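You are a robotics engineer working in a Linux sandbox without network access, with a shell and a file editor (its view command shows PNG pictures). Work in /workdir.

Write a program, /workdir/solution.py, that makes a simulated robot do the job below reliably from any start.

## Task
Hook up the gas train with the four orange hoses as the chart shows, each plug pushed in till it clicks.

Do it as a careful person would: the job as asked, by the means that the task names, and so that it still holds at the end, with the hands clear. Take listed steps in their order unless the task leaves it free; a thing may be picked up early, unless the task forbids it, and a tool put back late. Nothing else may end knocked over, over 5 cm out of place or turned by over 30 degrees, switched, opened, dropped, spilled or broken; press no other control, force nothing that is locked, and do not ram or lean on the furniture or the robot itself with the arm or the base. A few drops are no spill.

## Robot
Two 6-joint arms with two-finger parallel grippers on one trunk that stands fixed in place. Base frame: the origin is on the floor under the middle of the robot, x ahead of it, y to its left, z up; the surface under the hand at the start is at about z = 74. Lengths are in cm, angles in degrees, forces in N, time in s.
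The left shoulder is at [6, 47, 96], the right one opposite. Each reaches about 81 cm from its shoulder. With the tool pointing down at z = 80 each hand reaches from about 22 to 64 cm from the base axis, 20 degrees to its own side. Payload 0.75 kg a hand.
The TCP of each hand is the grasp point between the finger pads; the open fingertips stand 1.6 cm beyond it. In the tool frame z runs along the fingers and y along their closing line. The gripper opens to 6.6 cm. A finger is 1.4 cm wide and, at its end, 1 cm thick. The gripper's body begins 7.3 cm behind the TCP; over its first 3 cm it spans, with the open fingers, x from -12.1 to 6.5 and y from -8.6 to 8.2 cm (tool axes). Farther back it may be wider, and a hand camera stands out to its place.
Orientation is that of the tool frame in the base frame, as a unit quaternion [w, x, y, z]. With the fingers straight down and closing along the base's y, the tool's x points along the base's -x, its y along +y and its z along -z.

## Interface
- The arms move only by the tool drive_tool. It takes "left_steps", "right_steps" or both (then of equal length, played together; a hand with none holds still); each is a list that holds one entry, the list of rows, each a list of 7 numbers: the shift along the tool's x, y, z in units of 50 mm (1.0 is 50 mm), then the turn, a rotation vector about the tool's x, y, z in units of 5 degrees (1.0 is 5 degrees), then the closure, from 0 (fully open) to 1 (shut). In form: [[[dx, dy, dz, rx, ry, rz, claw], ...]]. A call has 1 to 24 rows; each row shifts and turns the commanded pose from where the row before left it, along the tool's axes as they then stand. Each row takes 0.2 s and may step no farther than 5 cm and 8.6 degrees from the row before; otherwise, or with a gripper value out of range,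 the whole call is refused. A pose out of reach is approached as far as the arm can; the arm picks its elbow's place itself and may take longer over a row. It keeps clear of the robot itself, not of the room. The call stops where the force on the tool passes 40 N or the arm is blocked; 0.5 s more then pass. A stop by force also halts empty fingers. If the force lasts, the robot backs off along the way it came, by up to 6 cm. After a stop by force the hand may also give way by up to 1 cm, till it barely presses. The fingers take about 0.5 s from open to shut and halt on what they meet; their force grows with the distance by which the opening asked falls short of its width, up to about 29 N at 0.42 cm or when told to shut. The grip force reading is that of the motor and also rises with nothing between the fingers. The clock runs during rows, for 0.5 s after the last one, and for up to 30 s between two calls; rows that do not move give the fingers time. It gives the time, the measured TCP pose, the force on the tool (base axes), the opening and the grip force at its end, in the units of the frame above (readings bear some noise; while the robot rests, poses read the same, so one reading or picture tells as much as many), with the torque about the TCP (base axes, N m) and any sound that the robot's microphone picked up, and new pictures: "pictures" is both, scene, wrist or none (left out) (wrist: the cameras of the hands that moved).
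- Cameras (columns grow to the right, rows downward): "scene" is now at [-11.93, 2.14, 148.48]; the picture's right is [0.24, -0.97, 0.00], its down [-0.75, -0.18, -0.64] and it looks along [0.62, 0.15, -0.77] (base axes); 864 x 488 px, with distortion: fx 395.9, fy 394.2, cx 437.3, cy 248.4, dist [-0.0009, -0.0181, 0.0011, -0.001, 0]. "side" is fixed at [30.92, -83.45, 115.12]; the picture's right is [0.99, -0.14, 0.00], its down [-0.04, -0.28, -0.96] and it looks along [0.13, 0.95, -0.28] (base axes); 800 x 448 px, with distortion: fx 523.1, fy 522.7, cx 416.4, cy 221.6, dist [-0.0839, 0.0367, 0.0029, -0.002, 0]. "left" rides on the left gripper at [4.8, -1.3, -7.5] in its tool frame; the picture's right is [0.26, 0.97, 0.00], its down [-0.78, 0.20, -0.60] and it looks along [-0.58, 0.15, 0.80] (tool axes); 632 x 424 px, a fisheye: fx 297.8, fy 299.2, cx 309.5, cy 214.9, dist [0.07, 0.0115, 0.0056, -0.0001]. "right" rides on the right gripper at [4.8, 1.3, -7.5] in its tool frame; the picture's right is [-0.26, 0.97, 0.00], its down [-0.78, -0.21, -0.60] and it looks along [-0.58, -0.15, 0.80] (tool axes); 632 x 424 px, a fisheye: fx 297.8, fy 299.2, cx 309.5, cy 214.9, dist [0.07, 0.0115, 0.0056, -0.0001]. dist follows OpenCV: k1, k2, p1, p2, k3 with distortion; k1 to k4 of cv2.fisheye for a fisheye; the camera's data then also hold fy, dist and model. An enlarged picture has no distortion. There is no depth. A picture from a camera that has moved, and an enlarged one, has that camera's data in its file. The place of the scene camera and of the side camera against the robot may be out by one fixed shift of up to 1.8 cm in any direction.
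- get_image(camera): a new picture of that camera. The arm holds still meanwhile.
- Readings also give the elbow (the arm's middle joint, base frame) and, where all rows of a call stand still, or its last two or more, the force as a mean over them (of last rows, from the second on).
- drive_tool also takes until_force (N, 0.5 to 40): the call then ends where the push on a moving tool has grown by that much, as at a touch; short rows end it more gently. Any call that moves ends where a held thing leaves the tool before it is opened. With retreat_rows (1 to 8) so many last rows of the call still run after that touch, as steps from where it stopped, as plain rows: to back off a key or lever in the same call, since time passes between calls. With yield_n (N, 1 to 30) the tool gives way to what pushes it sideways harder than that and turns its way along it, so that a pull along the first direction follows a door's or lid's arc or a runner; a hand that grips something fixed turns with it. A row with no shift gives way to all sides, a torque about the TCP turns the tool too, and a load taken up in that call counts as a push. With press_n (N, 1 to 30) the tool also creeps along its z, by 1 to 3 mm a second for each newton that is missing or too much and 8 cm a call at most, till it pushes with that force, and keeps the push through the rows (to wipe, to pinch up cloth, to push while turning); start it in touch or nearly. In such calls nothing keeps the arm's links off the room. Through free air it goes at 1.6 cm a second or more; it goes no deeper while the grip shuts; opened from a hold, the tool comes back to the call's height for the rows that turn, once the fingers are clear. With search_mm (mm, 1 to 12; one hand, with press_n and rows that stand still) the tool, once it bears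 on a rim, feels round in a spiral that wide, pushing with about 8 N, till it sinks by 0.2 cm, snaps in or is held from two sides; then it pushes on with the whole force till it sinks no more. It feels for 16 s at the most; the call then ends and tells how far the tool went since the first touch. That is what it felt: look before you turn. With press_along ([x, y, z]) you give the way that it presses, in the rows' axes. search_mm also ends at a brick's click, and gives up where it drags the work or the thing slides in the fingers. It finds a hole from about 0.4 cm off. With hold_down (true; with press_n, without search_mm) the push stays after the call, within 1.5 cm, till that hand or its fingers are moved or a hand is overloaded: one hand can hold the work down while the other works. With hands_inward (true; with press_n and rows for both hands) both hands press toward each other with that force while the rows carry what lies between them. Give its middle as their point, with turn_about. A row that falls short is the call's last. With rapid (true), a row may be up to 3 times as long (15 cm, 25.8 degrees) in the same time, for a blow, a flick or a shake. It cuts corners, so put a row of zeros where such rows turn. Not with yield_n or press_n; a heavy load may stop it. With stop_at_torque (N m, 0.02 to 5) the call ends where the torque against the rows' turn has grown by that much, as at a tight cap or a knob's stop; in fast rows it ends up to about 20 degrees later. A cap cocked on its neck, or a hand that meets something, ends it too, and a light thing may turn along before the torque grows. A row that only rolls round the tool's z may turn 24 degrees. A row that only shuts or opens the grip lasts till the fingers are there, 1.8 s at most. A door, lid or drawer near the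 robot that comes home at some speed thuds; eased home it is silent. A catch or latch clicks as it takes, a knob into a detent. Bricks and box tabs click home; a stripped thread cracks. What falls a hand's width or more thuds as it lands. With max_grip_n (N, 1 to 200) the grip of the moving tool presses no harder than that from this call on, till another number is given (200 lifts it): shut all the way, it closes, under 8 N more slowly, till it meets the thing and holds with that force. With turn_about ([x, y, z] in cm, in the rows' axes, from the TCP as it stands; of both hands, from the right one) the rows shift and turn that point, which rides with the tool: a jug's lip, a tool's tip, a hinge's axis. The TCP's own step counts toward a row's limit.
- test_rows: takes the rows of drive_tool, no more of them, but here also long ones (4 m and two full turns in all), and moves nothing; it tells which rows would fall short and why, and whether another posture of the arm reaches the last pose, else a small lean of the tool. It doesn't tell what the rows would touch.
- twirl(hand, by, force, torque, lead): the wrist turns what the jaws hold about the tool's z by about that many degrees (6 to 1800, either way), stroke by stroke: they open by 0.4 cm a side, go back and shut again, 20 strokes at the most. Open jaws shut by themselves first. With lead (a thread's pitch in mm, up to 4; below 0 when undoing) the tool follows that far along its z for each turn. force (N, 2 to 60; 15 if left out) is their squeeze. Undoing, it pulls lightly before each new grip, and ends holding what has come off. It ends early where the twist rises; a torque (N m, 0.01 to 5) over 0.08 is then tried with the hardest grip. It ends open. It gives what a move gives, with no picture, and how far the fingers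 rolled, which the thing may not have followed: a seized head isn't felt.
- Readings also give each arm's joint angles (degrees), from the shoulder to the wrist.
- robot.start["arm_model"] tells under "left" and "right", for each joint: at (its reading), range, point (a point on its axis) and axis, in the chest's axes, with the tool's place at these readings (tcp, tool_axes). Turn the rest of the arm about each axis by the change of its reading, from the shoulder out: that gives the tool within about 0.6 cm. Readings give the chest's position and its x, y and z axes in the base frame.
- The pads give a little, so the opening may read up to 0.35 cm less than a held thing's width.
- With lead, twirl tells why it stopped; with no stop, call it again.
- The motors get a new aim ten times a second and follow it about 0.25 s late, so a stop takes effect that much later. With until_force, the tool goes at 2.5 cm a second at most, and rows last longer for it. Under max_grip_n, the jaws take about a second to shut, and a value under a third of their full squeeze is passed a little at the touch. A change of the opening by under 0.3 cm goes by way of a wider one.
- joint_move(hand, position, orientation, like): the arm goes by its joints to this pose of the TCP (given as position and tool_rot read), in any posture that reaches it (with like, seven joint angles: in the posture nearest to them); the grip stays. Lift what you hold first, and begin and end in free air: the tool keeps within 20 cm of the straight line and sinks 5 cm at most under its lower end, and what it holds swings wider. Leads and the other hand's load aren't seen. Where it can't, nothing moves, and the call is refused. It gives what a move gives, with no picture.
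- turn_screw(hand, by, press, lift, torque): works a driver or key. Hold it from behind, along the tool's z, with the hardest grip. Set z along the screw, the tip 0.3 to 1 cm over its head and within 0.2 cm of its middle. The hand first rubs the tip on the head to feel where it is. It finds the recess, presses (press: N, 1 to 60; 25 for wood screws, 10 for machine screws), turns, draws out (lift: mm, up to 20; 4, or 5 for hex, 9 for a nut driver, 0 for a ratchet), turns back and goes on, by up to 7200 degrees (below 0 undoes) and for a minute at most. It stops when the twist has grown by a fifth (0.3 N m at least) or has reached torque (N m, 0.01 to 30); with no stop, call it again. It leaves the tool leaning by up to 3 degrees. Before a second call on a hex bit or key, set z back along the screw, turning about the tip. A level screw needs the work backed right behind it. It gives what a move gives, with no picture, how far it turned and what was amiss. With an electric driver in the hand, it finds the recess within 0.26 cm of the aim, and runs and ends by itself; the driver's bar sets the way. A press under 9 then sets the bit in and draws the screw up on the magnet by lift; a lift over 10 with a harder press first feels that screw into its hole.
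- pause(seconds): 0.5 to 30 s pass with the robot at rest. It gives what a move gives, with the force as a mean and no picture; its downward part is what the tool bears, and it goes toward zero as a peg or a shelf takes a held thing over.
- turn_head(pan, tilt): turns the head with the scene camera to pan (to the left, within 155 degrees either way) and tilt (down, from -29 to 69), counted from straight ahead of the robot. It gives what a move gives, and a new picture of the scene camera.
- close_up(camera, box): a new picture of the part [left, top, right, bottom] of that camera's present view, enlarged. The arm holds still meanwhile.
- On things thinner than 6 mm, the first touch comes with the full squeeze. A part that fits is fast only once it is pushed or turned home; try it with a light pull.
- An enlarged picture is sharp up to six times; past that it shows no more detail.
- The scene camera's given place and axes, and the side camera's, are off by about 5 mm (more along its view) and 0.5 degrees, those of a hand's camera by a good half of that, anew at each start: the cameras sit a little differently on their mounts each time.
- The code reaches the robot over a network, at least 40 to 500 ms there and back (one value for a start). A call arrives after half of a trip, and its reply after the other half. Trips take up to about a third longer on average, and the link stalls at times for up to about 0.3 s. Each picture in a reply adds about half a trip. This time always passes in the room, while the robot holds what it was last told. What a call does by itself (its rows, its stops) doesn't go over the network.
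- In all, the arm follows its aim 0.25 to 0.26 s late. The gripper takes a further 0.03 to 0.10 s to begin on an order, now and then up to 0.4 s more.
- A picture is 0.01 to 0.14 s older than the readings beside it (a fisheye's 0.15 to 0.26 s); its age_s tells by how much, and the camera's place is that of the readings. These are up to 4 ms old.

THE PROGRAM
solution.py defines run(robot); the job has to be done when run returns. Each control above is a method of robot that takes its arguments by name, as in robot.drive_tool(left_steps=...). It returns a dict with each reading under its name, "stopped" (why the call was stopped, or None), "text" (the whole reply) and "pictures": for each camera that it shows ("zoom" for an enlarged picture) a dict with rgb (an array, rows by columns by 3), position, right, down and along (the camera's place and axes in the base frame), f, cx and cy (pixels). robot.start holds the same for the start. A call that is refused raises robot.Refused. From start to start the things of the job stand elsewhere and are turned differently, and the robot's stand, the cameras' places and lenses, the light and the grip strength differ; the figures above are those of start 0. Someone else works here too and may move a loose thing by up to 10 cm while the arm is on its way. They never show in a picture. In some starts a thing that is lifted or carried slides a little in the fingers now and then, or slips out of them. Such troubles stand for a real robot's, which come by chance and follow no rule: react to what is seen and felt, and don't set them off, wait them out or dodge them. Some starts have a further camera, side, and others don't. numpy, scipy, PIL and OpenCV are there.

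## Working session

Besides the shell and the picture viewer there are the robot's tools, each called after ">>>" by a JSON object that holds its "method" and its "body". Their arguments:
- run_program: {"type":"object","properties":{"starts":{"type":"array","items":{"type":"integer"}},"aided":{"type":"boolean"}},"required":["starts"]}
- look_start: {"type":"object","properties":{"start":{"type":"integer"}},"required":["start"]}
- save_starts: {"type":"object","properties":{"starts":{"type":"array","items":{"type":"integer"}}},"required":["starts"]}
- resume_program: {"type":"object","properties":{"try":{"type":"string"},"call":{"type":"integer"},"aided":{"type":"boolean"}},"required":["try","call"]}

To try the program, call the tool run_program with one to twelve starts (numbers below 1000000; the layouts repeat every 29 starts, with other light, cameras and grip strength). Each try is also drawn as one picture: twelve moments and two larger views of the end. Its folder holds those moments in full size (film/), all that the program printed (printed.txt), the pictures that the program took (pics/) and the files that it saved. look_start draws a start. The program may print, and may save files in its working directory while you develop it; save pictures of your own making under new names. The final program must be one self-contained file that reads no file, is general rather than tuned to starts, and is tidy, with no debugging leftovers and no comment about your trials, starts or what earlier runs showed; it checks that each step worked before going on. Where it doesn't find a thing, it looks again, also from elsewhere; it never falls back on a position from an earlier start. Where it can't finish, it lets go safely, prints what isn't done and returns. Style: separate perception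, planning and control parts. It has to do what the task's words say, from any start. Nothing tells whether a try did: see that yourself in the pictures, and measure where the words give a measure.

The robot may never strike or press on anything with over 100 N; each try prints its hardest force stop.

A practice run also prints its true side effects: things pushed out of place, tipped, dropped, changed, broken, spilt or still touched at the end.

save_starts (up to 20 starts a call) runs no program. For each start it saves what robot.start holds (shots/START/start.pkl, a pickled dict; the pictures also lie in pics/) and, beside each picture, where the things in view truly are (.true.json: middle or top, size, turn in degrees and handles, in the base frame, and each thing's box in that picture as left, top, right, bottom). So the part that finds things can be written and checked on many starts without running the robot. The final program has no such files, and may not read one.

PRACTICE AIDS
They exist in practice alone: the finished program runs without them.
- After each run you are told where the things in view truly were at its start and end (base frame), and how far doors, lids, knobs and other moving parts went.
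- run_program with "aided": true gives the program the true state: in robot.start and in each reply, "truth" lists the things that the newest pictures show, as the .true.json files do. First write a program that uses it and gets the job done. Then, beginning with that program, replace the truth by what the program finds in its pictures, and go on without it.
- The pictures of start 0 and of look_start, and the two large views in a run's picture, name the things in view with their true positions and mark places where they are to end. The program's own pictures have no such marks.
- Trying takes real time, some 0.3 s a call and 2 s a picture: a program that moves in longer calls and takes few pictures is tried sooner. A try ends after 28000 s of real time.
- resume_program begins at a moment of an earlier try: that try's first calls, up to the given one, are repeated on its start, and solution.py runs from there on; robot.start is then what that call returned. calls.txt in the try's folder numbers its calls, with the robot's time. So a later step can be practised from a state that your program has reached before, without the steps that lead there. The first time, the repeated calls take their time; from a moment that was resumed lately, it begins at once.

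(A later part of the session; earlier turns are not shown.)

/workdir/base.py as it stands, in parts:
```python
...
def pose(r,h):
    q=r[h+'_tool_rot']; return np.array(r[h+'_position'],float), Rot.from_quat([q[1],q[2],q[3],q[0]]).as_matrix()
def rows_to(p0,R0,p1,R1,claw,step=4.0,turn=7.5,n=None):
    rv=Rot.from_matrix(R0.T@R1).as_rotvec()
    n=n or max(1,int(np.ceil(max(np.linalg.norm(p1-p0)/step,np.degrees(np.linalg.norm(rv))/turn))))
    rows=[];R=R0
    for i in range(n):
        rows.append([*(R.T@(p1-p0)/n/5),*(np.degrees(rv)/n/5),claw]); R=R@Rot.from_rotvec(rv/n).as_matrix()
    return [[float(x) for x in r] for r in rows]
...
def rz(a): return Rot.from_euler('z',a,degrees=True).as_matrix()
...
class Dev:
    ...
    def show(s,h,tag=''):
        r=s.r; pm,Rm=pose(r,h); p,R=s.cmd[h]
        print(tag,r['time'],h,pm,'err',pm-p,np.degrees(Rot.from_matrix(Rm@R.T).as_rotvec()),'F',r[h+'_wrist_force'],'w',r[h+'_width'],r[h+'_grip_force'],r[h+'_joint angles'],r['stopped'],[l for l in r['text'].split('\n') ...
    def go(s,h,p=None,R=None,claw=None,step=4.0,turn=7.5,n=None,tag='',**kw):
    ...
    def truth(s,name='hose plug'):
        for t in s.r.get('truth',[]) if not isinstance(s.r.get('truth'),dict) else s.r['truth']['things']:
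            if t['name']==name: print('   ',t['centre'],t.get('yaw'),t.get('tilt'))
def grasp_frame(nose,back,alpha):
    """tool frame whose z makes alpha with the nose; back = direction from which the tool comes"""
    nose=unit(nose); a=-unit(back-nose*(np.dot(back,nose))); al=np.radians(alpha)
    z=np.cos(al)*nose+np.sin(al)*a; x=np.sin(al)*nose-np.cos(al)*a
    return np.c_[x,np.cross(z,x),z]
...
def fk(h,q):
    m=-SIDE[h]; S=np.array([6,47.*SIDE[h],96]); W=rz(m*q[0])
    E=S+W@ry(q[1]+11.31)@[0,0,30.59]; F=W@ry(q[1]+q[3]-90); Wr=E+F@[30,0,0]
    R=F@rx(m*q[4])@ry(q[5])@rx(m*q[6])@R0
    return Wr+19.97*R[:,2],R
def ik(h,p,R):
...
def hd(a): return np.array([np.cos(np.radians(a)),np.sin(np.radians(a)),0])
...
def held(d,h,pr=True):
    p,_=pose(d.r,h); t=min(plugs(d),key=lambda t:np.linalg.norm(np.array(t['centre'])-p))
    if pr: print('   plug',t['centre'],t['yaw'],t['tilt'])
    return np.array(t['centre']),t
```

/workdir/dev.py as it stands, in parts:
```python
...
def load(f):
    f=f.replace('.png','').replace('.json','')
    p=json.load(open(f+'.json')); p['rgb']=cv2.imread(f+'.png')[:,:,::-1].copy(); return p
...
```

>>> {"method": "resume_program", "body": {"try": "008_start6", "call": 32, "aided": true}}

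```text
start 6: the program ran to its end; ended at 57 s after 17 calls; force stops 0; side effects: gt hose2 b is still touched; picture: runs/010_start6/film.png
truly, at the start (base frame, cm): orange hose middle [41.7, 7.8, 74.4]; hose plug middle [39.7, 23.2, 74.7], turned -173.0 degrees; hose plug middle [43.7, -7.6, 74.7], turned -173.0 degrees; orange hose middle [40.2, -6.9, 74.4]; hose plug middle [38.6, 8.6, 74.7], turned -174.0 degrees; hose plug middle [41.9, -22.3, 74.7], turned -174.0 degrees; orange hose middle [35.5, -10.4, 74.4]; hose plug middle [34.9, 5.1, 74.7], turned -178.0 degrees; hose plug middle [36.0, -25.9, 74.7], turned -178.0 degrees; orange hose middle [28.1, -14.7, 74.4]; hose plug middle [27.7, 0.8, 74.7], turned -178.0 degrees; hose plug middle [28.5, -30.2, 74.7], turned -178.0 degrees; ampoule case middle [38.5, 42.0, 74.9], turned -10.0 degrees
truly, at the end (base frame, cm): orange hose middle [41.7, 7.8, 74.4]; hose plug middle [39.7, 23.2, 74.7], turned -173.0 degrees; hose plug middle [43.7, -7.6, 74.7], turned -173.0 degrees; orange hose middle [40.2, -6.9, 74.4]; hose plug middle [38.6, 8.6, 74.7], turned -174.0 degrees; hose plug middle [41.9, -22.3, 74.7], turned -174.0 degrees; orange hose middle [64.2, -8.8, 89.9]; hose plug middle [70.9, -6.7, 77.0], turned 94.0 degrees; hose plug middle [54.2, -11.4, 91.8], turned 122.0 degrees; orange hose middle [28.1, -14.7, 74.4]; hose plug middle [27.7, 0.8, 74.7], turned -178.0 degrees; hose plug middle [28.5, -30.2, 74.7], turned -178.0 degrees; ampoule case middle [38.5, 42.0, 74.9], turned -10.0 degrees; brown mailer right inner wall middle [39.8, 51.3, 74.1], turned to 0.0 degrees (shut 90.0, open 0.0); brown mailer right wall top middle [39.8, 54.5, 74.1], turned to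 0.0 degrees (shut 90.0, open 0.0); brown mailer right outer wall middle [39.8, 57.7, 74.1], turned to -0.0 degrees (shut 90.0, open 0.0)
truly, parts that move: brown mailer right inner wall turns from 90 (shut) to 0 (open) degrees: 0 at the start, 0 to 0 on the way, 0 at the end; brown mailer right wall top turns from 90 (shut) to 0 (open) degrees: 0 at the start, 0 to 0 on the way, 0 at the end; brown mailer right outer wall turns from 90 (shut) to 0 (open) degrees: -0 at the start, -0 to -0 on the way, -0 at the end
 40.5 right [ 51.51 -12.69  94.36] err [-0.34 -0.29 -0.24] [-0.96  0.41 -0.38] F [-3.9, -4.3, 1.2] w 1.56 33.2 [49.4, 25.3, 0.0, 97.0, -80.2, 38.3, 103.7] None []
   plug [52.2, -12.2, 92.8] 96.0 3
 41.9 right [ 51.92 -12.46  93.97] err [-0.23 -0.26 -0.23] [-0.93  0.57 -0.23] F [-3.7, -4.2, 1.1] w 1.56 33.2 [49.2, 26.4, 0.0, 96.1, -80.4, 38.1, 103.7] None []
   plug [52.6, -12.0, 92.4] 96.0 3
 43.6 right [ 52.04 -12.37  93.64] err [-0.11 -0.17 -0.06] [-0.6   0.17 -0.31] F [-2.1, -1.6, 2.1] w 1.56 32.4 [49.1, 27.0, 0.0, 96.0, -81.6, 38.0, 105.3] None []
   plug [52.8, -11.9, 92.0] 96.0 3
 45.4 right [ 52.14 -12.32  93.6 ] err [-0.01 -0.12  0.4 ] [-0.48 -0.24 -0.25] F [-4.3, -4.0, 4.4] w 1.56 32.4 [49.1, 27.2, 0.0, 96.0, -82.7, 38.0, 106.3] None []
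   plug [52.9, -11.8, 92.0] 96.0 3
 46.7 right [ 52.24 -12.26  93.59] err [ 0.09 -0.06  0.89] [-0.46 -0.59 -0.25] F [-4.6, -5.2, 7.1] w 1.56 33.2 [49.1, 27.4, 0.0, 96.0, -83.6, 38.0, 107.1] None []
   plug [53.0, -11.7, 92.0] 96.0 3
 48.0 right [ 52.39 -12.18  93.58] err [0.24 0.02 1.38] [-0.23 -1.41 -0.14] F [-4.5, -3.5, 10.1] w 1.56 33.0 [49.1, 27.7, 0.0, 96.0, -85.1, 38.0, 108.5] None []
   plug [53.1, -11.7, 92.0] 97.0 4
 49.7 right [ 52.57 -12.17  93.53] err [0.42 0.03 1.83] [-0.05 -1.91 -0.18] F [-4.4, -3.3, 13.0] w 1.56 32.7 [49.0, 28.0, 0.0, 95.9, -86.3, 38.1, 109.7] None []
   plug [53.2, -11.7, 92.0] 98.0 7
 51.0 right [ 52.76 -12.19  93.5 ] err [0.61 0.01 2.3 ] [ 0.34 -2.4  -0.37] F [-2.1, -2.7, 13.7] w 1.56 32.8 [48.9, 28.2, 0.0, 95.9, -87.6, 38.1, 111.2] None []
   plug [53.4, -11.6, 92.0] 100.0 10
 52.4 right [ 52.93 -12.17  93.46] err [0.78 0.03 2.76] [ 0.52 -2.87 -0.4 ] F [-1.5, -3.5, 15.4] w 1.55 32.8 [48.8, 28.5, 0.0, 95.8, -88.6, 38.1, 112.3] None []
   plug [53.5, -11.6, 92.0] 101.0 13
 54.1 right [ 53.12 -12.16  93.38] err [0.97 0.04 3.18] [ 0.74 -3.37 -0.29] F [-0.3, -1.1, 17.1] w 1.54 33.3 [48.6, 28.9, 0.0, 95.8, -89.8, 38.1, 113.4] None []
   plug [53.6, -11.6, 92.0] 103.0 17
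 55.5 right [ 53.3  -12.12  93.14] err [1.15 0.08 3.44] [ 1.06 -3.61 -0.37] F [-0.8, -2.3, 18.2] w 1.4 32.9 [48.5, 29.4, 0.0, 95.6, -90.9, 38.1, 114.7] None []
   plug [54.1, -11.5, 91.8] 122.0 26
 56.8 right [ 53.43 -12.04  93.04] err [1.28 0.16 3.84] [ 1.28 -4.02 -0.26] F [2.0, 0.0, 19.1] w 1.4 33.1 [48.5, 29.7, 0.0, 95.6, -92.1, 38.1, 116.0] None []
   plug [54.2, -11.5, 91.8] 121.0 28
```

```bash
cd /workdir; cat base.py > solution.py; cat >> solution.py <<'E'
def run(robot):
    d=Dev(robot); h='right'
    R=grasp_frame([0,0,-1.],-hd(5),60)
    d.cmd[h]=(np.array([51.2,-12.4,95.0]),R); d.claw[h]=1
    d.go(h,d.cmd[h][0]+[0.0,0,-1.2],step=0.4,pictures='wrist'); c,_=held(d,h)
    d.go(h,n=2,press_n=15,press_along=[float(x) for x in R.T@[0,0,-1.]],search_mm=6,pictures='wrist'); held(d,h)
    print(d.r['text'])
    robot.close_up(camera='right',box=[200,0,380,180])
E
```

```text
(no output)
```

>>> {"method": "resume_program", "body": {"try": "008_start6", "call": 32, "aided": true}}

```text
start 6: the program ran to its end; ended at 55 s after 3 calls; force stops 0; side effects: gt hose2 b is still touched; picture: runs/011_start6/film.png
truly, at the start (base frame, cm): orange hose middle [41.7, 7.8, 74.4]; hose plug middle [39.7, 23.2, 74.7], turned -173.0 degrees; hose plug middle [43.7, -7.6, 74.7], turned -173.0 degrees; orange hose middle [40.2, -6.9, 74.4]; hose plug middle [38.6, 8.6, 74.7], turned -174.0 degrees; hose plug middle [41.9, -22.3, 74.7], turned -174.0 degrees; orange hose middle [35.5, -10.4, 74.4]; hose plug middle [34.9, 5.1, 74.7], turned -178.0 degrees; hose plug middle [36.0, -25.9, 74.7], turned -178.0 degrees; orange hose middle [28.1, -14.7, 74.4]; hose plug middle [27.7, 0.8, 74.7], turned -178.0 degrees; hose plug middle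 [28.5, -30.2, 74.7], turned -178.0 degrees; ampoule case middle [38.5, 42.0, 74.9], turned -10.0 degrees
truly, at the end (base frame, cm): orange hose middle [41.7, 7.8, 74.4]; hose plug middle [39.7, 23.2, 74.7], turned -173.0 degrees; hose plug middle [43.7, -7.6, 74.7], turned -173.0 degrees; orange hose middle [40.2, -6.9, 74.4]; hose plug middle [38.6, 8.6, 74.7], turned -174.0 degrees; hose plug middle [41.9, -22.3, 74.7], turned -174.0 degrees; orange hose middle [61.5, -9.2, 89.6]; hose plug middle [68.2, -6.9, 76.9], turned 96.0 degrees; hose plug middle [51.7, -12.0, 91.0], turned 123.0 degrees; orange hose middle [28.1, -14.7, 74.4]; hose plug middle [27.7, 0.8, 74.7], turned -178.0 degrees; hose plug middle [28.5, -30.2, 74.7], turned -178.0 degrees; ampoule case middle [38.5, 42.0, 74.9], turned -10.0 degrees; brown mailer right inner wall middle [39.8, 51.3, 74.1], turned to 0.0 degrees (shut 90.0, open 0.0); brown mailer right wall top middle [39.8, 54.5, 74.1], turned to 0.0 degrees (shut 90.0, open 0.0); brown mailer right outer wall middle [39.8, 57.7, 74.1], turned to -0.0 degrees (shut 90.0, open 0.0)
truly, parts that move: brown mailer right inner wall turns from 90 (shut) to 0 (open) degrees: 0 at the start, 0 to 0 on the way, 0 at the end; brown mailer right wall top turns from 90 (shut) to 0 (open) degrees: 0 at the start, 0 to 0 on the way, 0 at the end; brown mailer right outer wall turns from 90 (shut) to 0 (open) degrees: -0 at the start, -0 to -0 on the way, -0 at the end
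 40.9 right [ 51.32 -12.54  94.  ] err [ 0.12 -0.14  0.2 ] [-0.47 -0.08 -0.51] F [0.5, 1.2, 1.6] w 1.56 32.4 [49.7, 25.7, 0.0, 97.6, -82.1, 38.5, 106.3] None []
   plug [52.1, -12.0, 92.4] 96.0 3
 54.2 right [ 51.09 -12.48  92.42] err [-0.11 -0.08 -1.38] [ 0.69 -2.29 -0.29] F [-1.1, -0.8, 1.9] w 1.33 32.3 [50.2, 27.4, 0.0, 100.0, -90.8, 39.0, 116.6] stopped in row 2 (right hand): it sank and bears again, or is held from two sides; the commanded pose is now the measured one ['the right tool went since the first touch: [-0.36, -0.03, -1.21]', 'stopped in row 2 (right hand): it sank and bears again, or is held from two sides; the commanded pose is now the measured one']
   plug [51.7, -12.0, 91.0] 123.0 23
time: 54.2
left_position: [32.99, 29.86, 104.92]
left_tool_rot: [-0.005, 0.002, 1.0, 0.006]
left_wrist_force: [0.2, 0.0, -0.8]
left_mean force: [0.23, -0.14, 0.06]
left_torque: [0.01, -0.01, -0.02]
left_width: 6.61
left_grip_force: 0.0
left_joint angles: [32.5, -6.8, 0.0, 99.9, -0.2, 87.9, 32.3]
left_elbow: [8.14, 45.68, 126.36]
right_position: [51.09, -12.48, 92.42]
right_tool_rot: [0.517, -0.033, 0.855, 0.025]
right_wrist_force: [-1.1, -0.8, 1.9]
right_mean force: [0.39, -0.67, 8.8]
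right_torque: [0.03, 0.03, 0.03]
right_width: 1.33
right_grip_force: 32.3
right_joint angles: [50.2, 27.4, 0.0, 100.0, -90.8, 39.0, 116.6]
right_elbow: [18.08, -32.43, 119.66]
right joints allow a turn about the tool's z of: [60.0, -290.0]
the right tool went since the first touch: [-0.36, -0.03, -1.21]
chest position: [-0.01, 0.0, 95.99]
chest axes: [[1.0, 0.0, 0.0001], [0.0, 1.0, 0.0], [-0.0001, 0.0, 1.0]]
head pan, tilt: [2.4, 51.7]
stopped in row 2 (right hand): it sank and bears again, or is held from two sides; the commanded pose is now the measured one
```

```bash
cd /workdir; cat > t_joint.py <<'E'
exec(open('base.py').read())
import re,sys
def jac(h,q):
    p0,R0_=fk(h,q); J=[]
    for i in (0,1,3,4,5,6):
        d=np.zeros(7); d[i]=1e-3; p,R=fk(h,q+d)
        J.append(np.r_[(p-p0)/100,Rot.from_matrix(R@R0_.T).as_rotvec()]/np.radians(1e-3))
    return np.array(J).T
for f in sys.argv[1:]:
    print(f)
    for l in open(f'runs/{f}/printed.txt'):
        m=re.match(r'\s*([\d.]+) (right|left) \[(.*?)\] err \[(.*?)\] \[(.*?)\] F \[(.*?)\] w .*?\[(.*?)\]',l)
        if not m: continue
        h=m[2]; A=lambda s:np.array(s.replace(',',' ').split(),float)
        p,e,er,F,q=[A(m[i]) for i in range(3,8)]
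        J=jac(h,q); dq=np.degrees(np.linalg.solve(J,np.r_[e/100,np.radians(er)]))
        print(m[1],'q',q[[0,1,3,4,5,6]],'dq',dq,'JtF',J[:3].T@F, 'fk-err',fk(h,q)[0]-p)
E
python3 t_joint.py 008_start6 009_start6 010_start6 | cut -c1-200
```

```text
008_start6
28.8 q [ 55.7  13.5 100.  -69.9  46.2  93.4] dq [-0.04 -0.18  0.68 -0.05  0.67 -0.32] JtF [-1.17 -0.72  0.9   0.16  0.95  0.  ] fk-err [0.05 0.03 0.02]
30.3 q [ 50.7  22.4  96.2 -75.1  40.4  97.9] dq [ 0.1   0.14  0.49  0.49  0.66 -0.69] JtF [-0.82 -0.38  1.12  0.26  0.78  0.  ] fk-err [-0.03  0.03 -0.1 ]
31.6 q [ 49.8  22.4  95.2 -74.3  39.8  96.6] dq [ 0.14  0.26  0.84 -0.09  0.65  0.42] JtF [-0.37  0.43  1.65  0.43  0.62  0.  ] fk-err [0.03 0.06 0.05]
32.7 q [ 49.8  22.4  94.5 -73.5  39.9  95.5] dq [ 0.03  0.38  0.53  0.23  0.44 -0.05] JtF [-0.59  1.08  2.04  0.52  0.64 -0.  ] fk-err [0.02 0.04 0.05]
34.5 q [ 49.8  23.3  95.1 -76.2  39.4  98.9] dq [ 0.05  0.1  -0.44  0.47  0.7  -0.65] JtF [-0.03 -1.28 -1.05 -0.3   0.    0.  ] fk-err [ 0.    0.03 -0.03]
35.6 q [ 49.8  23.5  96.6 -78.3  39.  101.5] dq [ 0.02 -0.02 -0.28  0.48  0.65 -0.65] JtF [-0.21 -1.28 -0.97 -0.28  0.1   0.  ] fk-err [0.   0.04 0.02]
37.1 q [ 49.8  24.2  97.  -79.6  38.8 103.1] dq [-0.02 -0.18 -0.44  0.89  0.67 -1.18] JtF [ 0.12 -0.67 -0.73 -0.19 -0.08  0.  ] fk-err [-0.02  0.04 -0.08]
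38.2 q [ 49.8  24.3  97.  -79.8  38.8 103.4] dq [-0.03 -0.13 -0.42  0.8   0.65 -1.08] JtF [ 0.67 -1.28 -1.   -0.25 -0.13  0.  ] fk-err [-0.01  0.05  0.01]
009_start6
40.5 q [ 49.7  25.1  97.6 -81.3  38.8 105.6] dq [-0.04 -0.2  -0.27  0.84  0.82 -0.92] JtF [-0.11 -1.22 -0.83 -0.24  0.13  0.  ] fk-err [ 0.04 -0.03 -0.07]
42.3 q [ 49.8  25.8  97.6 -82.2  38.5 106.5] dq [-0.03  0.05 -0.49  0.79  0.69 -1.06] JtF [-0.03 -1.   -0.69 -0.19  0.1   0.  ] fk-err [-0.03  0.07 -0.02]
43.6 q [ 49.7  26.1  98.  -83.6  38.4 108.1] dq [-0.04 -0.27 -0.28  0.45  0.59 -0.76] JtF [ 0.6  -2.47 -1.28 -0.34  0.19  0.  ] fk-err [ 0.05 -0.01 -0.06]
45.3 q [ 49.8  26.3  98.  -84.8  38.5 109.4] dq [-0.02 -0.48 -0.6   0.36  0.85 -0.78] JtF [ 0.19 -3.89 -1.93 -0.53  0.56  0.  ] fk-err [-0.01  0.06  0.02]
46.6 q [ 49.7  26.5  98.  -85.9  38.6 110.3] dq [-0.1  -0.89 -0.73  0.29  0.75 -1.25] JtF [-0.15 -5.02 -2.72 -0.76  0.78  0.  ] fk-err [0.05 0.01 0.03]
48.4 q [ 49.7  26.8  98.  -87.1  38.6 111.5] dq [-0.11 -1.08 -0.99 -0.15  0.98 -1.07] JtF [ 0.06 -6.49 -3.75 -1.03  0.9   0.  ] fk-err [ 0.    0.04 -0.01]
49.7 q [ 49.5  27.1  98.  -88.4  38.6 112.7] dq [-0.23 -1.3  -1.27 -0.33  1.06 -1.16] JtF [-0.7  -8.14 -4.34 -1.2   1.49  0.  ] fk-err [ 0.04 -0.02 -0.02]
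51.8 q [ 49.1  28.1  98.  -90.5  38.6 115.2] dq [-0.72 -1.46 -1.55 -0.75  1.03 -0.9 ] JtF [-0.53 -8.42 -5.73 -1.56  1.2   0.  ] fk-err [-0.02  0.04 -0.05]
53.5 q [ 49.1  28.7  98.  -92.6  39.  117.6] dq [-0.69 -1.99 -1.88 -0.81  1.4  -1.01] JtF [ -0.97 -10.96  -6.31  -1.71   2.06   0.  ] fk-err [ 0.03  0.04 -0.03]
55.2 q [ 49.1  29.2  98.1 -94.2  39.5 119.5] dq [-0.71 -2.66 -2.14 -0.56  1.67 -1.58] JtF [ -0.82 -13.94  -6.49  -1.76   3.02   0.  ] fk-err [ 0.02 -0.01 -0.06]
010_start6
40.5 q [ 49.4  25.3  97.  -80.2  38.3 103.7] dq [ 0.27 -0.2   0.55  0.72  0.81 -0.82] JtF [-0.62 -0.57  1.07  0.26  0.72  0.  ] fk-err [0.01 0.06 0.01]
41.9 q [ 49.2  26.4  96.1 -80.4  38.1 103.7] dq [ 0.11 -0.13  0.32  1.07  0.52 -1.32] JtF [-0.65 -0.5   1.06  0.25  0.7   0.  ] fk-err [-0.03  0.04 -0.07]
43.6 q [ 49.1  27.   96.  -81.6  38.  105.3] dq [ 0.11 -0.06  0.1   0.58  0.57 -0.73] JtF [-0.01 -1.12 -0.1  -0.03  0.31  0.  ] fk-err [ 0.04 -0.01 -0.05]
45.4 q [ 49.1  27.2  96.  -82.7  38.  106.3] dq [ 0.09 -0.36 -0.14  0.57  0.64 -1.02] JtF [-0.36 -2.34 -0.11 -0.05  0.79  0.  ] fk-err [ 0.05  0.01 -0.01]
46.7 q [ 49.1  27.4  96.  -83.6  38.  107.1] dq [ 0.1  -0.65 -0.5   0.89  0.82 -1.67] JtF [-0.81 -3.85 -0.83 -0.26  1.14 -0.  ] fk-err [ 0.03  0.01 -0.04]
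48.0 q [ 49.1  27.7  96.  -85.1  38.  108.5] dq [ 0.09 -0.88 -0.64 -0.    0.93 -1.12] JtF [-0.06 -5.59 -2.32 -0.64  1.02  0.  ] fk-err [ 0.01  0.03 -0.06]
49.7 q [ 49.   28.   95.9 -86.3  38.1 109.7] dq [-0.02 -1.09 -0.92 -0.19  1.01 -1.2 ] JtF [-0.   -7.26 -3.47 -0.95  1.18  0.  ] fk-err [ 0.03  0.03 -0.02]
51.0 q [ 48.9  28.2  95.9 -87.6  38.1 111.2] dq [-0.15 -1.34 -1.19 -0.36  1.1  -1.06] JtF [-0.53 -7.73 -4.26 -1.16  1.26  0.  ] fk-err [0.01 0.07 0.04]
52.4 q [ 48.8  28.5  95.8 -88.6  38.1 112.3] dq [-0.24 -1.57 -1.49 -0.46  1.17 -1.21] JtF [-1.12 -8.71 -4.85 -1.32  1.58  0.  ] fk-err [0.   0.08 0.03]
54.1 q [ 48.6  28.9  95.8 -89.8  38.1 113.4] dq [-0.41 -1.81 -1.66 -0.88  1.07 -1.1 ] JtF [-0.41 -9.77 -6.16 -1.66  1.37  0.  ] fk-err [ 0.02 -0.   -0.08]
55.5 q [ 48.5  29.4  95.6 -90.9  38.1 114.7] dq [-0.53 -1.84 -2.   -0.88  1.   -1.09] JtF [ -0.81 -10.4   -6.25  -1.68   1.69  -0.  ] fk-err [ 0.04  0.03 -0.01]
56.8 q [ 48.5  29.7  95.6 -92.1  38.1 116. ] dq [-0.6  -2.04 -2.24 -1.07  0.95 -1.13] JtF [ -0.7  -11.05  -7.52  -2.01   1.56   0.  ] fk-err [-0.01  0.05 -0.01]
```

```bash
cd /workdir; cat >> base.py <<'E'
def jac(h,q):
    p0,R0_=fk(h,q); J=[]
    for i in range(7):
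        d=np.zeros(7); d[i]=1e-3; p,R=fk(h,q+d)
        J.append(np.r_[(p-p0)/100,Rot.from_matrix(R@R0_.T).as_rotvec()]/np.radians(1e-3))
    return np.array(J).T
def near_ik(h,p,R,q):
    S=ik(h,p,R); return min(S,key=lambda s:np.abs(s-q).sum())
def jgo(d,h,qs,**kw):
    p0,R0=d.cmd[h]; rows=[]
    for q in qs:
        p,R=fk(h,q); rows+=rows_to(p0,R0,p,R,d.claw[h],n=1); p0,R0=p,R
    d.r=d.robot.drive_tool(**{h+'_steps':[rows]},**kw); d.cmd[h]=(p0,R0)
    return d.r
E
cat base.py > solution.py; cat >> solution.py <<'E'
def run(robot):
    d=Dev(robot); h='right'
    R=grasp_frame([0,0,-1.],-hd(5),60)
    d.cmd[h]=(np.array([51.2,-12.4,95.0]),R); d.claw[h]=1
    d.go(h,d.cmd[h][0]+[0.0,0,6],step=2)
    q0=near_ik(h,*d.cmd[h],np.array(d.r[h+'_joint angles'])); log=[]
    a=np.r_[np.arange(0,2,.2),np.arange(2,-2,-.2),np.arange(-2,0.01,.2)]
    u=np.array([0.6,0.6,0,-0.8,1.5,1.5,1.5])
    for x in a:
        q=q0+x*u; r=jgo(d,h,[q]); log.append((q,{k:v for k,v in r.items() if k.startswith(h)}))
    rng=np.random.default_rng(0); log2=[]
    for i in range(12):
        q=q0+rng.uniform(-.3,.3,7)*[1,1,0,1,0,0,0]; b=np.array([0.7,-0.8,0,1.4,0,0,0])
        r=jgo(d,h,[q+b,q+b,q+b*.6,q+b*.3,q]); log2.append((q,{k:v for k,v in r.items() if k.startswith(h)}))
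    pickle.dump((log,log2),open('log.pkl','wb'))
E
```

```text
(no output)
```

>>> {"method": "resume_program", "body": {"try": "008_start6", "call": 32, "aided": true}}

```text
start 6: the program ran to its end; ended at 103 s after 54 calls; force stops 0; side effects: gt hose2 b is still touched; picture: runs/012_start6/film.png
truly, at the start (base frame, cm): orange hose middle [41.7, 7.8, 74.4]; hose plug middle [39.7, 23.2, 74.7], turned -173.0 degrees; hose plug middle [43.7, -7.6, 74.7], turned -173.0 degrees; orange hose middle [40.2, -6.9, 74.4]; hose plug middle [38.6, 8.6, 74.7], turned -174.0 degrees; hose plug middle [41.9, -22.3, 74.7], turned -174.0 degrees; orange hose middle [35.5, -10.4, 74.4]; hose plug middle [34.9, 5.1, 74.7], turned -178.0 degrees; hose plug middle [36.0, -25.9, 74.7], turned -178.0 degrees; orange hose middle [28.1, -14.7, 74.4]; hose plug middle [27.7, 0.8, 74.7], turned -178.0 degrees; hose plug middle [28.5, -30.2, 74.7], turned -178.0 degrees; ampoule case middle [38.5, 42.0, 74.9], turned -10.0 degrees
truly, at the end (base frame, cm): orange hose middle [41.7, 7.8, 74.4]; hose plug middle [39.7, 23.2, 74.7], turned -173.0 degrees; hose plug middle [43.7, -7.6, 74.7], turned -173.0 degrees; orange hose middle [40.2, -6.9, 74.4]; hose plug middle [38.6, 8.6, 74.7], turned -174.0 degrees; hose plug middle [41.9, -22.3, 74.7], turned -174.0 degrees; orange hose middle [60.7, -10.8, 99.5]; hose plug middle [68.9, -9.8, 87.8], turned 101.0 degrees; hose plug middle [51.4, -11.8, 98.9], turned 96.0 degrees; orange hose middle [28.1, -14.7, 74.4]; hose plug middle [27.7, 0.8, 74.7], turned -178.0 degrees; hose plug middle [28.5, -30.2, 74.7], turned -178.0 degrees; ampoule case middle [38.5, 42.0, 74.9], turned -10.0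 degrees; brown mailer right inner wall middle [39.8, 51.3, 74.1], turned to 0.0 degrees (shut 90.0, open 0.0); brown mailer right wall top middle [39.8, 54.5, 74.1], turned to 0.0 degrees (shut 90.0, open 0.0); brown mailer right outer wall middle [39.8, 57.7, 74.1], turned to -0.0 degrees (shut 90.0, open 0.0)
truly, parts that move: brown mailer right inner wall turns from 90 (shut) to 0 (open) degrees: 0 at the start, 0 to 0 on the way, 0 at the end; brown mailer right wall top turns from 90 (shut) to 0 (open) degrees: 0 at the start, 0 to 0 on the way, 0 at the end; brown mailer right outer wall turns from 90 (shut) to 0 (open) degrees: -0 at the start, -0 to -0 on the way, -0 at the end
 40.8 right [ 51.07 -12.81  99.13] err [-0.13 -0.41 -1.87] [-1.65  1.21 -0.63] F [-0.1, -0.5, -3.8] w 1.56 33.2 [49.8, 20.6, 0.0, 93.9, -69.7, 41.1, 90.5] None []
```

```bash
cd /workdir; rm -f v/a.png; cat > t_joint2.py <<'E'
exec(open('base.py').read())
import matplotlib; matplotlib.use('Agg'); import matplotlib.pyplot as plt
log,log2=pickle.load(open('runs/012_start6/log.pkl','rb')); h='right'
def proc(log):
    Q=[];M=[];T=[]
    for q,r in log:
        p,R=pose(r,h); m=near_ik(h,p,R,q); Q.append(q); M.append(m)
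        T.append(jac(h,m).T@np.r_[r[h+'_wrist_force'],r[h+'_torque']])
    return np.array(Q),np.array(M),np.array(T)
Q,M,T=proc(log)
f,ax=plt.subplots(2,6,figsize=(18,7))
for k,j in enumerate((0,1,3,4,5,6)):
    ax[0,k].plot(Q[:,j]-Q[0,j],(M-Q)[:,j],'.-'); ax[0,k].set_title(f'q{j+1}'); ax[0,k].grid()
    ax[1,k].plot((M-Q)[:,j],T[:,j],'.'); ax[1,k].grid(); print(j+1,np.polyfit((M-Q)[:,j],T[:,j],1))
plt.tight_layout(); plt.savefig('v/a.png',dpi=80)
Q,M,T=proc(log2); print(M-Q); print(np.array([pose(r,h)[0]-fk(h,q)[0] for q,r in log2]))
E
python3 t_joint2.py
```

```text
Traceback (most recent call last):
  File "/workdir/t_joint2.py", line 2, in <module>
    import matplotlib; matplotlib.use('Agg'); import matplotlib.pyplot as plt
    ^^^^^^^^^^^^^^^^^
ModuleNotFoundError: No module named 'matplotlib'
```

```bash
cd /workdir; rm -f v/a.png; cat > t_joint2.py <<'E'
exec(open('base.py').read())
log,log2=pickle.load(open('runs/012_start6/log.pkl','rb')); h='right'
def proc(log):
    Q=[];M=[];T=[]
    for q,r in log:
        p,R=pose(r,h); m=near_ik(h,p,R,q); Q.append(q); M.append(m)
        T.append(jac(h,m).T@np.r_[r[h+'_wrist_force'],r[h+'_torque']])
    return np.array(Q),np.array(M),np.array(T)
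Q,M,T=proc(log); J=[0,1,3,4,5,6]
for i in range(len(Q)): print(np.round((Q[i,0]-Q[0,0])/.6,1),(M-Q)[i,J],T[i,J])
for j in J: print(j+1,np.polyfit((M-Q)[:,j],T[:,j],1))
Q,M,T=proc(log2); print(np.c_[(M-Q)[:,J],np.array([pose(r,h)[0]-fk(h,q)[0] for q,r in log2])])
E
python3 t_joint2.py
```

```text
0.0 [-0.03  1.22  1.06 -0.41  0.38  0.73] [-0.14  1.7   1.14  0.37 -0.08  0.06]
0.2 [-0.17  1.07  1.22 -0.53  0.03  0.41] [ 0.01  1.82  1.27  0.36 -0.06 -0.  ]
0.4 [-0.13  0.98  0.82 -0.41  0.59  0.05] [-0.69  0.89  1.22  0.25  0.4  -0.08]
0.6 [-0.18  0.84  0.76 -0.24  0.57  0.  ] [-0.79  0.66  1.1   0.14  0.43 -0.1 ]
0.8 [-0.3   0.63  0.77 -0.07  0.22 -0.32] [-0.37  1.33  1.69  0.33  0.38 -0.13]
1.0 [-0.2   0.57  0.25  0.39  0.67 -0.85] [-0.17  0.83  1.47  0.3   0.41 -0.1 ]
1.2 [-0.18  0.41  0.54 -0.17  0.36  0.14] [0.15 0.24 0.45 0.18 0.02 0.01]
1.4 [-0.21  0.33  0.59 -0.4   0.28 -0.  ] [-0.52 -0.    0.53  0.07  0.33 -0.04]
1.6 [-0.19  0.16  0.55  0.06  0.51 -0.34] [-0.13  0.46  1.43  0.38  0.5  -0.04]
1.8 [-0.3   0.1   0.61  0.24  0.29 -0.64] [-0.59  0.12  1.3   0.3   0.68 -0.04]
2.0 [-0.32 -0.02  0.47  0.14  0.54 -0.36] [-0.81  0.    1.59  0.34  0.93 -0.02]
1.8 [-0.2   0.09  0.28  0.19  0.81 -0.01] [-0.97 -0.56  0.87  0.16  0.9  -0.01]
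1.6 [-0.11  0.19  0.1   0.05  0.33  0.33] [ 0.59 -0.16  0.15  0.22  0.03  0.08]
1.4 [ 0.07  0.38 -0.1   0.35  0.79 -0.04] [-0.72  0.55  0.68  0.14  0.34  0.03]
1.2 [ 0.16  0.49 -0.21  0.24  0.78  0.06] [ 0.57 -0.08 -0.93 -0.14 -0.51  0.04]
1.0 [ 0.28  0.63 -0.08  0.01  0.68  0.44] [ 1.02 -0.01 -1.17 -0.14 -0.78  0.06]
0.8 [ 0.25  0.69 -0.07 -0.03  0.49  0.64] [ 0.71  0.73 -0.63  0.03 -0.69  0.11]
0.6 [ 0.31  0.84 -0.06  0.06  0.44  0.79] [ 0.31  1.38 -0.09  0.17 -0.54  0.13]
0.4 [ 0.26  0.89 -0.08  0.33  0.46 -0.06] [ 0.7   0.86 -0.35  0.04 -0.67  0.04]
0.2 [ 0.37  1.   -0.12 -0.23  0.6   0.47] [ 1.32  1.07 -0.62 -0.02 -0.91  0.03]
0.0 [ 0.36  1.16 -0.42  0.43  0.84 -0.28] [ 1.02  1.32 -0.04  0.08 -0.65  0.01]
-0.2 [ 0.34  1.3  -0.05 -0.07  0.63  0.07] [ 1.38  1.45 -1.   -0.17 -1.21 -0.07]
-0.4 [ 0.15  1.32  0.03  0.1   0.58 -0.12] [ 0.95  1.06 -0.44 -0.05 -0.77 -0.06]
-0.6 [ 0.26  1.32 -0.22  0.14  0.52 -0.05] [ 0.98  1.13 -1.38 -0.21 -1.16  0.04]
-0.8 [ 0.27  1.35 -0.24  0.    0.61  0.35] [ 0.76  1.84 -0.49 -0.02 -0.99  0.  ]
-1.0 [ 0.22  1.32 -0.13 -0.12  0.46  0.04] [ 1.41  1.27 -0.89 -0.12 -1.1  -0.03]
-1.2 [ 0.34  1.4  -0.23  0.57  0.84 -0.25] [ 0.47  1.77  0.38  0.26 -0.52  0.08]
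-1.4 [ 0.26  1.39 -0.23  0.29  0.57 -0.03] [ 1.2   1.12 -0.99 -0.08 -1.    0.06]
-1.6 [ 0.22  1.36 -0.16  0.16  0.48  0.16] [ 1.15  1.1  -1.05 -0.09 -1.03  0.08]
-1.8 [ 0.23  1.34 -0.12 -0.01  0.34  0.46] [ 1.35  1.23 -1.01 -0.05 -1.1   0.06]
-2.0 [ 0.29  1.42 -0.21  0.03  0.76  0.57] [ 1.17  2.13  0.04  0.26 -1.02  0.11]
-1.8 [ 0.12  1.22  0.08 -0.06  0.29 -0.07] [ 0.58  1.59  0.    0.04 -0.59 -0.05]
-1.6 [ 0.04  1.15  0.15 -0.07  0.46 -0.31] [ 1.07  1.44  0.27  0.07 -0.56 -0.09]
-1.4 [-0.06  1.04  0.28  0.04  0.47 -0.43] [-0.11  1.25  0.96  0.16 -0.   -0.1 ]
-1.2 [-0.27  0.82  0.31  0.47  0.45 -0.97] [-1.06  0.87  1.27  0.19  0.5  -0.08]
-1.0 [-0.21  0.77  0.1   0.44  0.8  -0.21] [-0.29  0.89  1.6   0.43  0.45  0.01]
-0.8 [-0.23  0.6   0.24  0.31  0.66 -0.52] [-0.51  0.85  1.19  0.2   0.33 -0.1 ]
-0.6 [-0.34  0.48  0.36  0.03  0.3  -0.54] [ 0.22  0.68  0.46  0.02 -0.01 -0.13]
-0.4 [-0.2   0.36  0.42 -0.14  0.79 -0.66] [-0.94  0.49  1.35  0.18  0.66 -0.12]
-0.2 [-0.31  0.26  0.55  0.15  0.5  -0.46] [-0.72  0.45  1.2   0.29  0.54 -0.01]
0.0 [-0.15  0.21  0.59 -0.26  0.55  0.05] [-0.28 -0.05  0.81  0.2   0.37 -0.04]
1 [2.72 0.2 ]
2 [ 1.21 -0.11]
4 [ 1.78 -0.04]
5 [-0.01  0.12]
6 [-0.1  -0.14]
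7 [ 0.12 -0.  ]
[[ 0.26  0.28  0.62  0.06  0.59  0.13 -0.28 -0.16 -0.72]
 [ 0.12  0.1   0.43  0.34  0.53 -0.41 -0.19 -0.22 -0.46]
 [ 0.33  0.27  1.03 -0.07  0.48  0.3  -0.41 -0.19 -0.96]
 [ 0.34  0.01  0.9  -0.18  0.56  0.36 -0.38 -0.19 -0.6 ]
 [ 0.35 -0.02  1.01 -0.36  0.42  0.49 -0.4  -0.16 -0.62]
 [ 0.3   0.13  0.65  0.43  0.62 -0.35 -0.37 -0.17 -0.66]
 [ 0.52  0.17  0.69  0.45  0.72  0.09 -0.5  -0.04 -0.73]
 [ 0.48 -0.13  1.02 -0.22  0.54  0.27 -0.5  -0.11 -0.54]
 [ 0.43 -0.1   0.79 -0.3   0.58  0.25 -0.4  -0.09 -0.4 ]
 [ 0.43  0.2   0.25  0.78  0.67 -0.32 -0.38  0.04 -0.52]
 [ 0.4  -0.15  0.91 -0.23  0.51  0.21 -0.43 -0.14 -0.44]
 [ 0.44 -0.09  0.54 -0.18  0.75  0.25 -0.36 -0.08 -0.25]]
```

```bash
cd /workdir; cat base.py > solution.py; cat >> solution.py <<'E'
def run(robot):
    d=Dev(robot); h='right'
    R=grasp_frame([0,0,-1.],-hd(5),60)
    d.cmd[h]=(np.array([51.2,-12.4,95.0]),R); d.claw[h]=1
    q=near_ik(h,*d.cmd[h],np.array(d.r[h+'_joint angles']))
    B=[0,1,3]; goal=np.array([52.52,-12.0,92.5]); c=np.array([52,-12,93.7])
    b=np.array([1.0,-2.2,0,1.6,0,0,0])
    for i in range(6):
        J=jac(h,q)[:3][:,B]; q=q.copy(); q[B]+=np.degrees(np.linalg.solve(J,(goal-c)/100))
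        jgo(d,h,[q+b*[0,1,0,0,0,0,0],q+b,q+b,q+b*[.5,1,0,.5,0,0,0],q+b*[0,1,0,0,0,0,0],q+b*[0,.6,0,0,0,0,0],q+b*[0,.3,0,0,0,0,0],q],pictures='wrist'); d.show(h); c,_=held(d,h)
        if i>1 and np.linalg.norm((c-goal)[:2])<0.06: break
    robot.close_up(camera='right',box=[200,0,380,180])
    for i in range(4):
        q=q+[0,.3,0,0,0,0,0]; jgo(d,h,[q],pictures='wrist'); d.show(h); held(d,h)
    robot.close_up(camera='right',box=[200,0,380,180])
    K=np.array([6,6,6,6,1,1.5,1]); dq=jac(h,q)[:3].T@[0,0,-3.]/K; dq[2]=0; print(dq)
    for i in range(9):
        q=q+dq; jgo(d,h,[q],pictures='wrist'); d.show(h); held(d,h)
        if 'click' in d.r['text']: break
    robot.close_up(camera='right',box=[200,0,380,180])
E
```

```text
(no output)
```

>>> {"method": "resume_program", "body": {"try": "008_start6", "call": 32, "aided": true}}

```text
start 6: the program ran to its end; ended at 71 s after 22 calls; force stops 0; side effects: gt hose2 b is still touched; picture: runs/013_start6/film.png
truly, at the start (base frame, cm): orange hose middle [41.7, 7.8, 74.4]; hose plug middle [39.7, 23.2, 74.7], turned -173.0 degrees; hose plug middle [43.7, -7.6, 74.7], turned -173.0 degrees; orange hose middle [40.2, -6.9, 74.4]; hose plug middle [38.6, 8.6, 74.7], turned -174.0 degrees; hose plug middle [41.9, -22.3, 74.7], turned -174.0 degrees; orange hose middle [35.5, -10.4, 74.4]; hose plug middle [34.9, 5.1, 74.7], turned -178.0 degrees; hose plug middle [36.0, -25.9, 74.7], turned -178.0 degrees; orange hose middle [28.1, -14.7, 74.4]; hose plug middle [27.7, 0.8, 74.7], turned -178.0 degrees; hose plug middle [28.5, -30.2, 74.7], turned -178.0 degrees; ampoule case middle [38.5, 42.0, 74.9], turned -10.0 degrees
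truly, at the end (base frame, cm): orange hose middle [41.7, 7.8, 74.4]; hose plug middle [39.7, 23.2, 74.7], turned -173.0 degrees; hose plug middle [43.7, -7.6, 74.7], turned -173.0 degrees; orange hose middle [40.2, -6.9, 74.4]; hose plug middle [38.6, 8.6, 74.7], turned -174.0 degrees; hose plug middle [41.9, -22.3, 74.7], turned -174.0 degrees; orange hose middle [61.7, -11.5, 91.2]; hose plug middle [69.4, -10.9, 79.2], turned 97.0 degrees; hose plug middle [52.6, -12.0, 90.8], turned 96.0 degrees; orange hose middle [28.1, -14.7, 74.4]; hose plug middle [27.7, 0.8, 74.7], turned -178.0 degrees; hose plug middle [28.5, -30.2, 74.7], turned -178.0 degrees; ampoule case middle [38.5, 42.0, 74.9], turned -10.0 degrees; brown mailer right inner wall middle [39.8, 51.3, 74.1], turned to 0.0 degrees (shut 90.0, open 0.0); brown mailer right wall top middle [39.8, 54.5, 74.1], turned to 0.0 degrees (shut 90.0, open 0.0); brown mailer right outer wall middle [39.8, 57.7, 74.1], turned to -0.0 degrees (shut 90.0, open 0.0)
truly, parts that move: brown mailer right inner wall turns from 90 (shut) to 0 (open) degrees: 0 at the start, 0 to 0 on the way, 0 at the end; brown mailer right wall top turns from 90 (shut) to 0 (open) degrees: 0 at the start, 0 to 0 on the way, 0 at the end; brown mailer right outer wall turns from 90 (shut) to 0 (open) degrees: -0 at the start, -0 to -0 on the way, -0 at the end
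32.7 [49.4, 26.5, 0.0, 96.4, -80.7, 38.7, 104.7] None []
   plug [52.5, -12.1, 92.2] 95.0 4
 57.3 right [ 51.76 -12.61  93.57] err [-0.14 -0.28 -0.13] [-0.55  0.01 -0.41] F [-2.8, -4.2, 1.3] w 1.56 33.0 [49.4, 26.7, 0.0, 96.3, -80.5, 38.8, 104.5] None []
   plug [52.5, -12.1, 92.0] 95.0 4
 58.4 right [ 51.8  -12.59  93.51] err [-0.09 -0.25  0.1 ] [-0.48 -0.29 -0.37] F [-2.4, -3.4, 1.8] w 1.56 33.3 [49.4, 26.8, 0.0, 96.3, -80.9, 38.8, 104.6] None []
   plug [52.5, -12.1, 91.9] 95.0 4
 59.5 right [ 51.87 -12.55  93.38] err [-0.01 -0.2   0.27] [-0.21 -0.39 -0.21] F [-1.8, -2.4, 2.5] w 1.56 32.8 [49.3, 27.1, 0.0, 96.1, -80.8, 38.7, 104.5] None []
   plug [52.6, -12.0, 91.8] 96.0 3
[ 0.    0.28  0.    0.19  0.31 -0.09  0.  ]
 61.1 right [ 51.86 -12.54  93.24] err [ 0.09 -0.12  0.58] [ 0.02 -0.65 -0.06] F [-4.0, -2.8, 4.0] w 1.56 32.5 [49.3, 27.2, 0.0, 96.1, -80.7, 38.5, 104.5] None []
   plug [52.6, -12.0, 91.6] 96.0 3
 62.2 right [ 51.87 -12.57  93.03] err [ 0.21 -0.08  0.83] [ 0.17 -1.18 -0.22] F [-3.0, -2.1, 7.0] w 1.56 32.8 [49.3, 27.4, 0.0, 96.1, -80.9, 38.5, 105.0] None []
   plug [52.6, -12.0, 91.4] 96.0 3
 63.3 right [ 51.87 -12.55  92.99] err [0.32 0.01 1.24] [ 0.1  -1.71  0.02] F [-0.5, -0.1, 8.0] w 1.56 33.0 [49.3, 27.5, 0.0, 96.1, -80.8, 38.5, 104.6] None []
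   plug [52.6, -12.0, 91.4] 96.0 3
 64.5 right [ 51.89 -12.54  92.88] err [0.45 0.1  1.58] [ 0.34 -1.97 -0.08] F [-2.1, -2.1, 9.7] w 1.56 32.9 [49.3, 27.6, 0.0, 96.0, -80.6, 38.6, 104.7] None []
   plug [52.6, -12.0, 91.3] 96.0 3
 65.6 right [ 51.89 -12.55  92.86] err [0.56 0.16 2.01] [ 0.54 -2.5  -0.08] F [0.8, -0.3, 11.3] w 1.56 33.1 [49.3, 27.7, 0.0, 95.9, -80.4, 38.6, 104.7] None []
   plug [52.6, -12.0, 91.2] 96.0 3
 66.7 right [ 51.9  -12.54  92.81] err [0.69 0.25 2.41] [ 0.88 -2.86 -0.13] F [1.5, 0.2, 11.9] w 1.56 33.5 [49.2, 27.7, 0.0, 95.9, -80.4, 38.6, 104.9] None []
   plug [52.6, -12.0, 91.2] 96.0 3
 67.8 right [ 51.89 -12.57  92.5 ] err [0.8  0.31 2.54] [ 1.11 -2.96  0.03] F [4.5, 1.9, 10.8] w 1.56 33.0 [49.1, 27.9, 0.0, 95.9, -80.1, 38.2, 104.9] None ['heard: snap']
   plug [52.6, -12.0, 90.8] 96.0 4
 68.9 right [ 51.9  -12.57  92.48] err [0.94 0.39 2.97] [ 1.35 -3.48  0.19] F [3.3, 2.8, 15.1] w 1.56 33.7 [49.1, 27.9, 0.0, 96.0, -80.1, 38.2, 104.9] None []
   plug [52.6, -12.0, 90.8] 96.0 4
 70.0 right [ 51.89 -12.57  92.47] err [1.05 0.48 3.4 ] [ 1.39 -3.9   0.25] F [4.1, 2.8, 16.8] w 1.56 33.1 [49.1, 27.9, 0.0, 96.0, -80.1, 38.2, 104.8] None []
   plug [52.6, -12.0, 90.8] 96.0 3
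```

```bash
cd /workdir; head -19 runs/013_start6/printed.txt | cut -c1-150; tail -3 runs/013_start6/calls.txt; cat base.py > solution.py; cat >> solution.py <<'E'
def run(robot):
    d=Dev(robot); h='right'; d.claw[h]=1
    d.r=robot.drive_tool(right_steps=[[[0,0,0,0,0,0,1]]],press_n=1,press_along=[0.866,0,0.5]); d.cmd[h]=pose(d.r,h); d.show(h)
    q=near_ik(h,*d.cmd[h],np.array(d.r[h+'_joint angles']))
    K=np.array([6,6,6,6,1,1.5,1]); dq=jac(h,q)[:3].T@[0,0,3.]/K; dq[2]=0
    for i in (1,2,3,0):
        jgo(d,h,[q+i*dq],pictures='wrist'); d.show(h); held(d,h)
    p,R=d.cmd[h]; c=p+1.3*R[:,2]
    for a in (10,20,30):
        d.go(h,c+rz(a)@(p-c),rz(a)@R,turn=3,pictures='both'); held(d,h); print(d.r[h+'_torque'])
    d.go(h,claw=0.55,pictures='both'); d.truth()
    p,R=d.cmd[h]; d.go(h,p-5*R[:,2],pictures='both'); d.truth()
    robot.close_up(camera='right',box=[160,0,460,300])
    robot.close_up(camera='side',box=[220,100,420,300])
E
```

```text
 41.8 right [ 51.67 -12.64  93.62] err [-0.04 -0.23 -0.17] [-0.46 -0.03 -0.34] F [-3.0, -3.5, 1.5] w 1.56 33.2 [49.4, 26.4, 0.0, 96.7, -80.7, 38.5, 10
   plug [52.4, -12.1, 92.0] 95.0 4
 44.3 right [ 51.65 -12.53  94.14] err [-0.18 -0.21 -0.15] [-0.31  0.5  -0.48] F [-3.9, -4.9, 0.1] w 1.56 33.2 [49.5, 26.0, 0.0, 96.3, -79.9, 38.7, 10
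   plug [52.4, -12.0, 92.5] 95.0 4
 46.9 right [ 51.71 -12.57  93.99] err [-0.24 -0.25 -0.3 ] [-0.36  0.35 -0.39] F [-4.6, -4.3, 0.6] w 1.56 32.4 [49.4, 26.2, 0.0, 96.4, -80.5, 38.6, 10
   plug [52.4, -12.1, 92.4] 95.0 4
 49.4 right [ 51.88 -12.37  94.23] err [-0.19 -0.15 -0.16] [-0.42  0.08 -0.05] F [-3.7, -4.0, -0.1] w 1.56 32.4 [49.4, 26.3, 0.0, 96.0, -80.9, 38.4, 1
   plug [52.6, -11.8, 92.6] 96.0 3
 51.9 right [ 51.86 -12.55  94.1 ] err [-0.13 -0.13 -0.19] [-0.35  0.28 -0.04] F [-3.1, -3.8, 1.0] w 1.56 32.5 [49.2, 26.2, 0.0, 96.2, -80.4, 38.3, 10
   plug [52.6, -12.1, 92.5] 95.0 4
 54.5 right [ 51.71 -12.55  94.15] err [-0.2  -0.23 -0.14] [-0.44  0.17 -0.23] F [-4.2, -2.8, 1.1] w 1.56 33.1 [49.4, 26.0, 0.0, 96.5, -80.5, 38.5, 10
   plug [52.4, -12.1, 92.6] 95.0 4
 56.2 right [ 51.77 -12.59  93.79] err [-0.13 -0.27 -0.21] [-0.42  0.06 -0.34] F [-3.3, -4.6, -0.5] w 1.56 32.7 [49.4, 26.5, 0.0, 96.4, -80.7, 38.7, 1
   plug [52.5, -12.1, 92.2] 95.0 4
 57.3 right [ 51.76 -12.61  93.57] err [-0.14 -0.28 -0.13] [-0.55  0.01 -0.41] F [-2.8, -4.2, 1.3] w 1.56 33.0 [49.4, 26.7, 0.0, 96.3, -80.5, 38.8, 10
   plug [52.5, -12.1, 92.0] 95.0 4
 58.4 right [ 51.8  -12.59  93.51] err [-0.09 -0.25  0.1 ] [-0.48 -0.29 -0.37] F [-2.4, -3.4, 1.8] w 1.56 33.3 [49.4, 26.8, 0.0, 96.3, -80.9, 38.8, 10
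   plug [52.5, -12.1, 91.9] 95.0 4
 59.5 right [ 51.87 -12.55  93.38] err [-0.01 -0.2   0.27] [-0.21 -0.39 -0.21] F [-1.8, -2.4, 2.5] w 1.56 32.8 [49.3, 27.1, 0.0, 96.1, -80.8, 38.7, 10
52 68.9 s drive_tool
53 70.0 s drive_tool
54 70.5 s close_up
```

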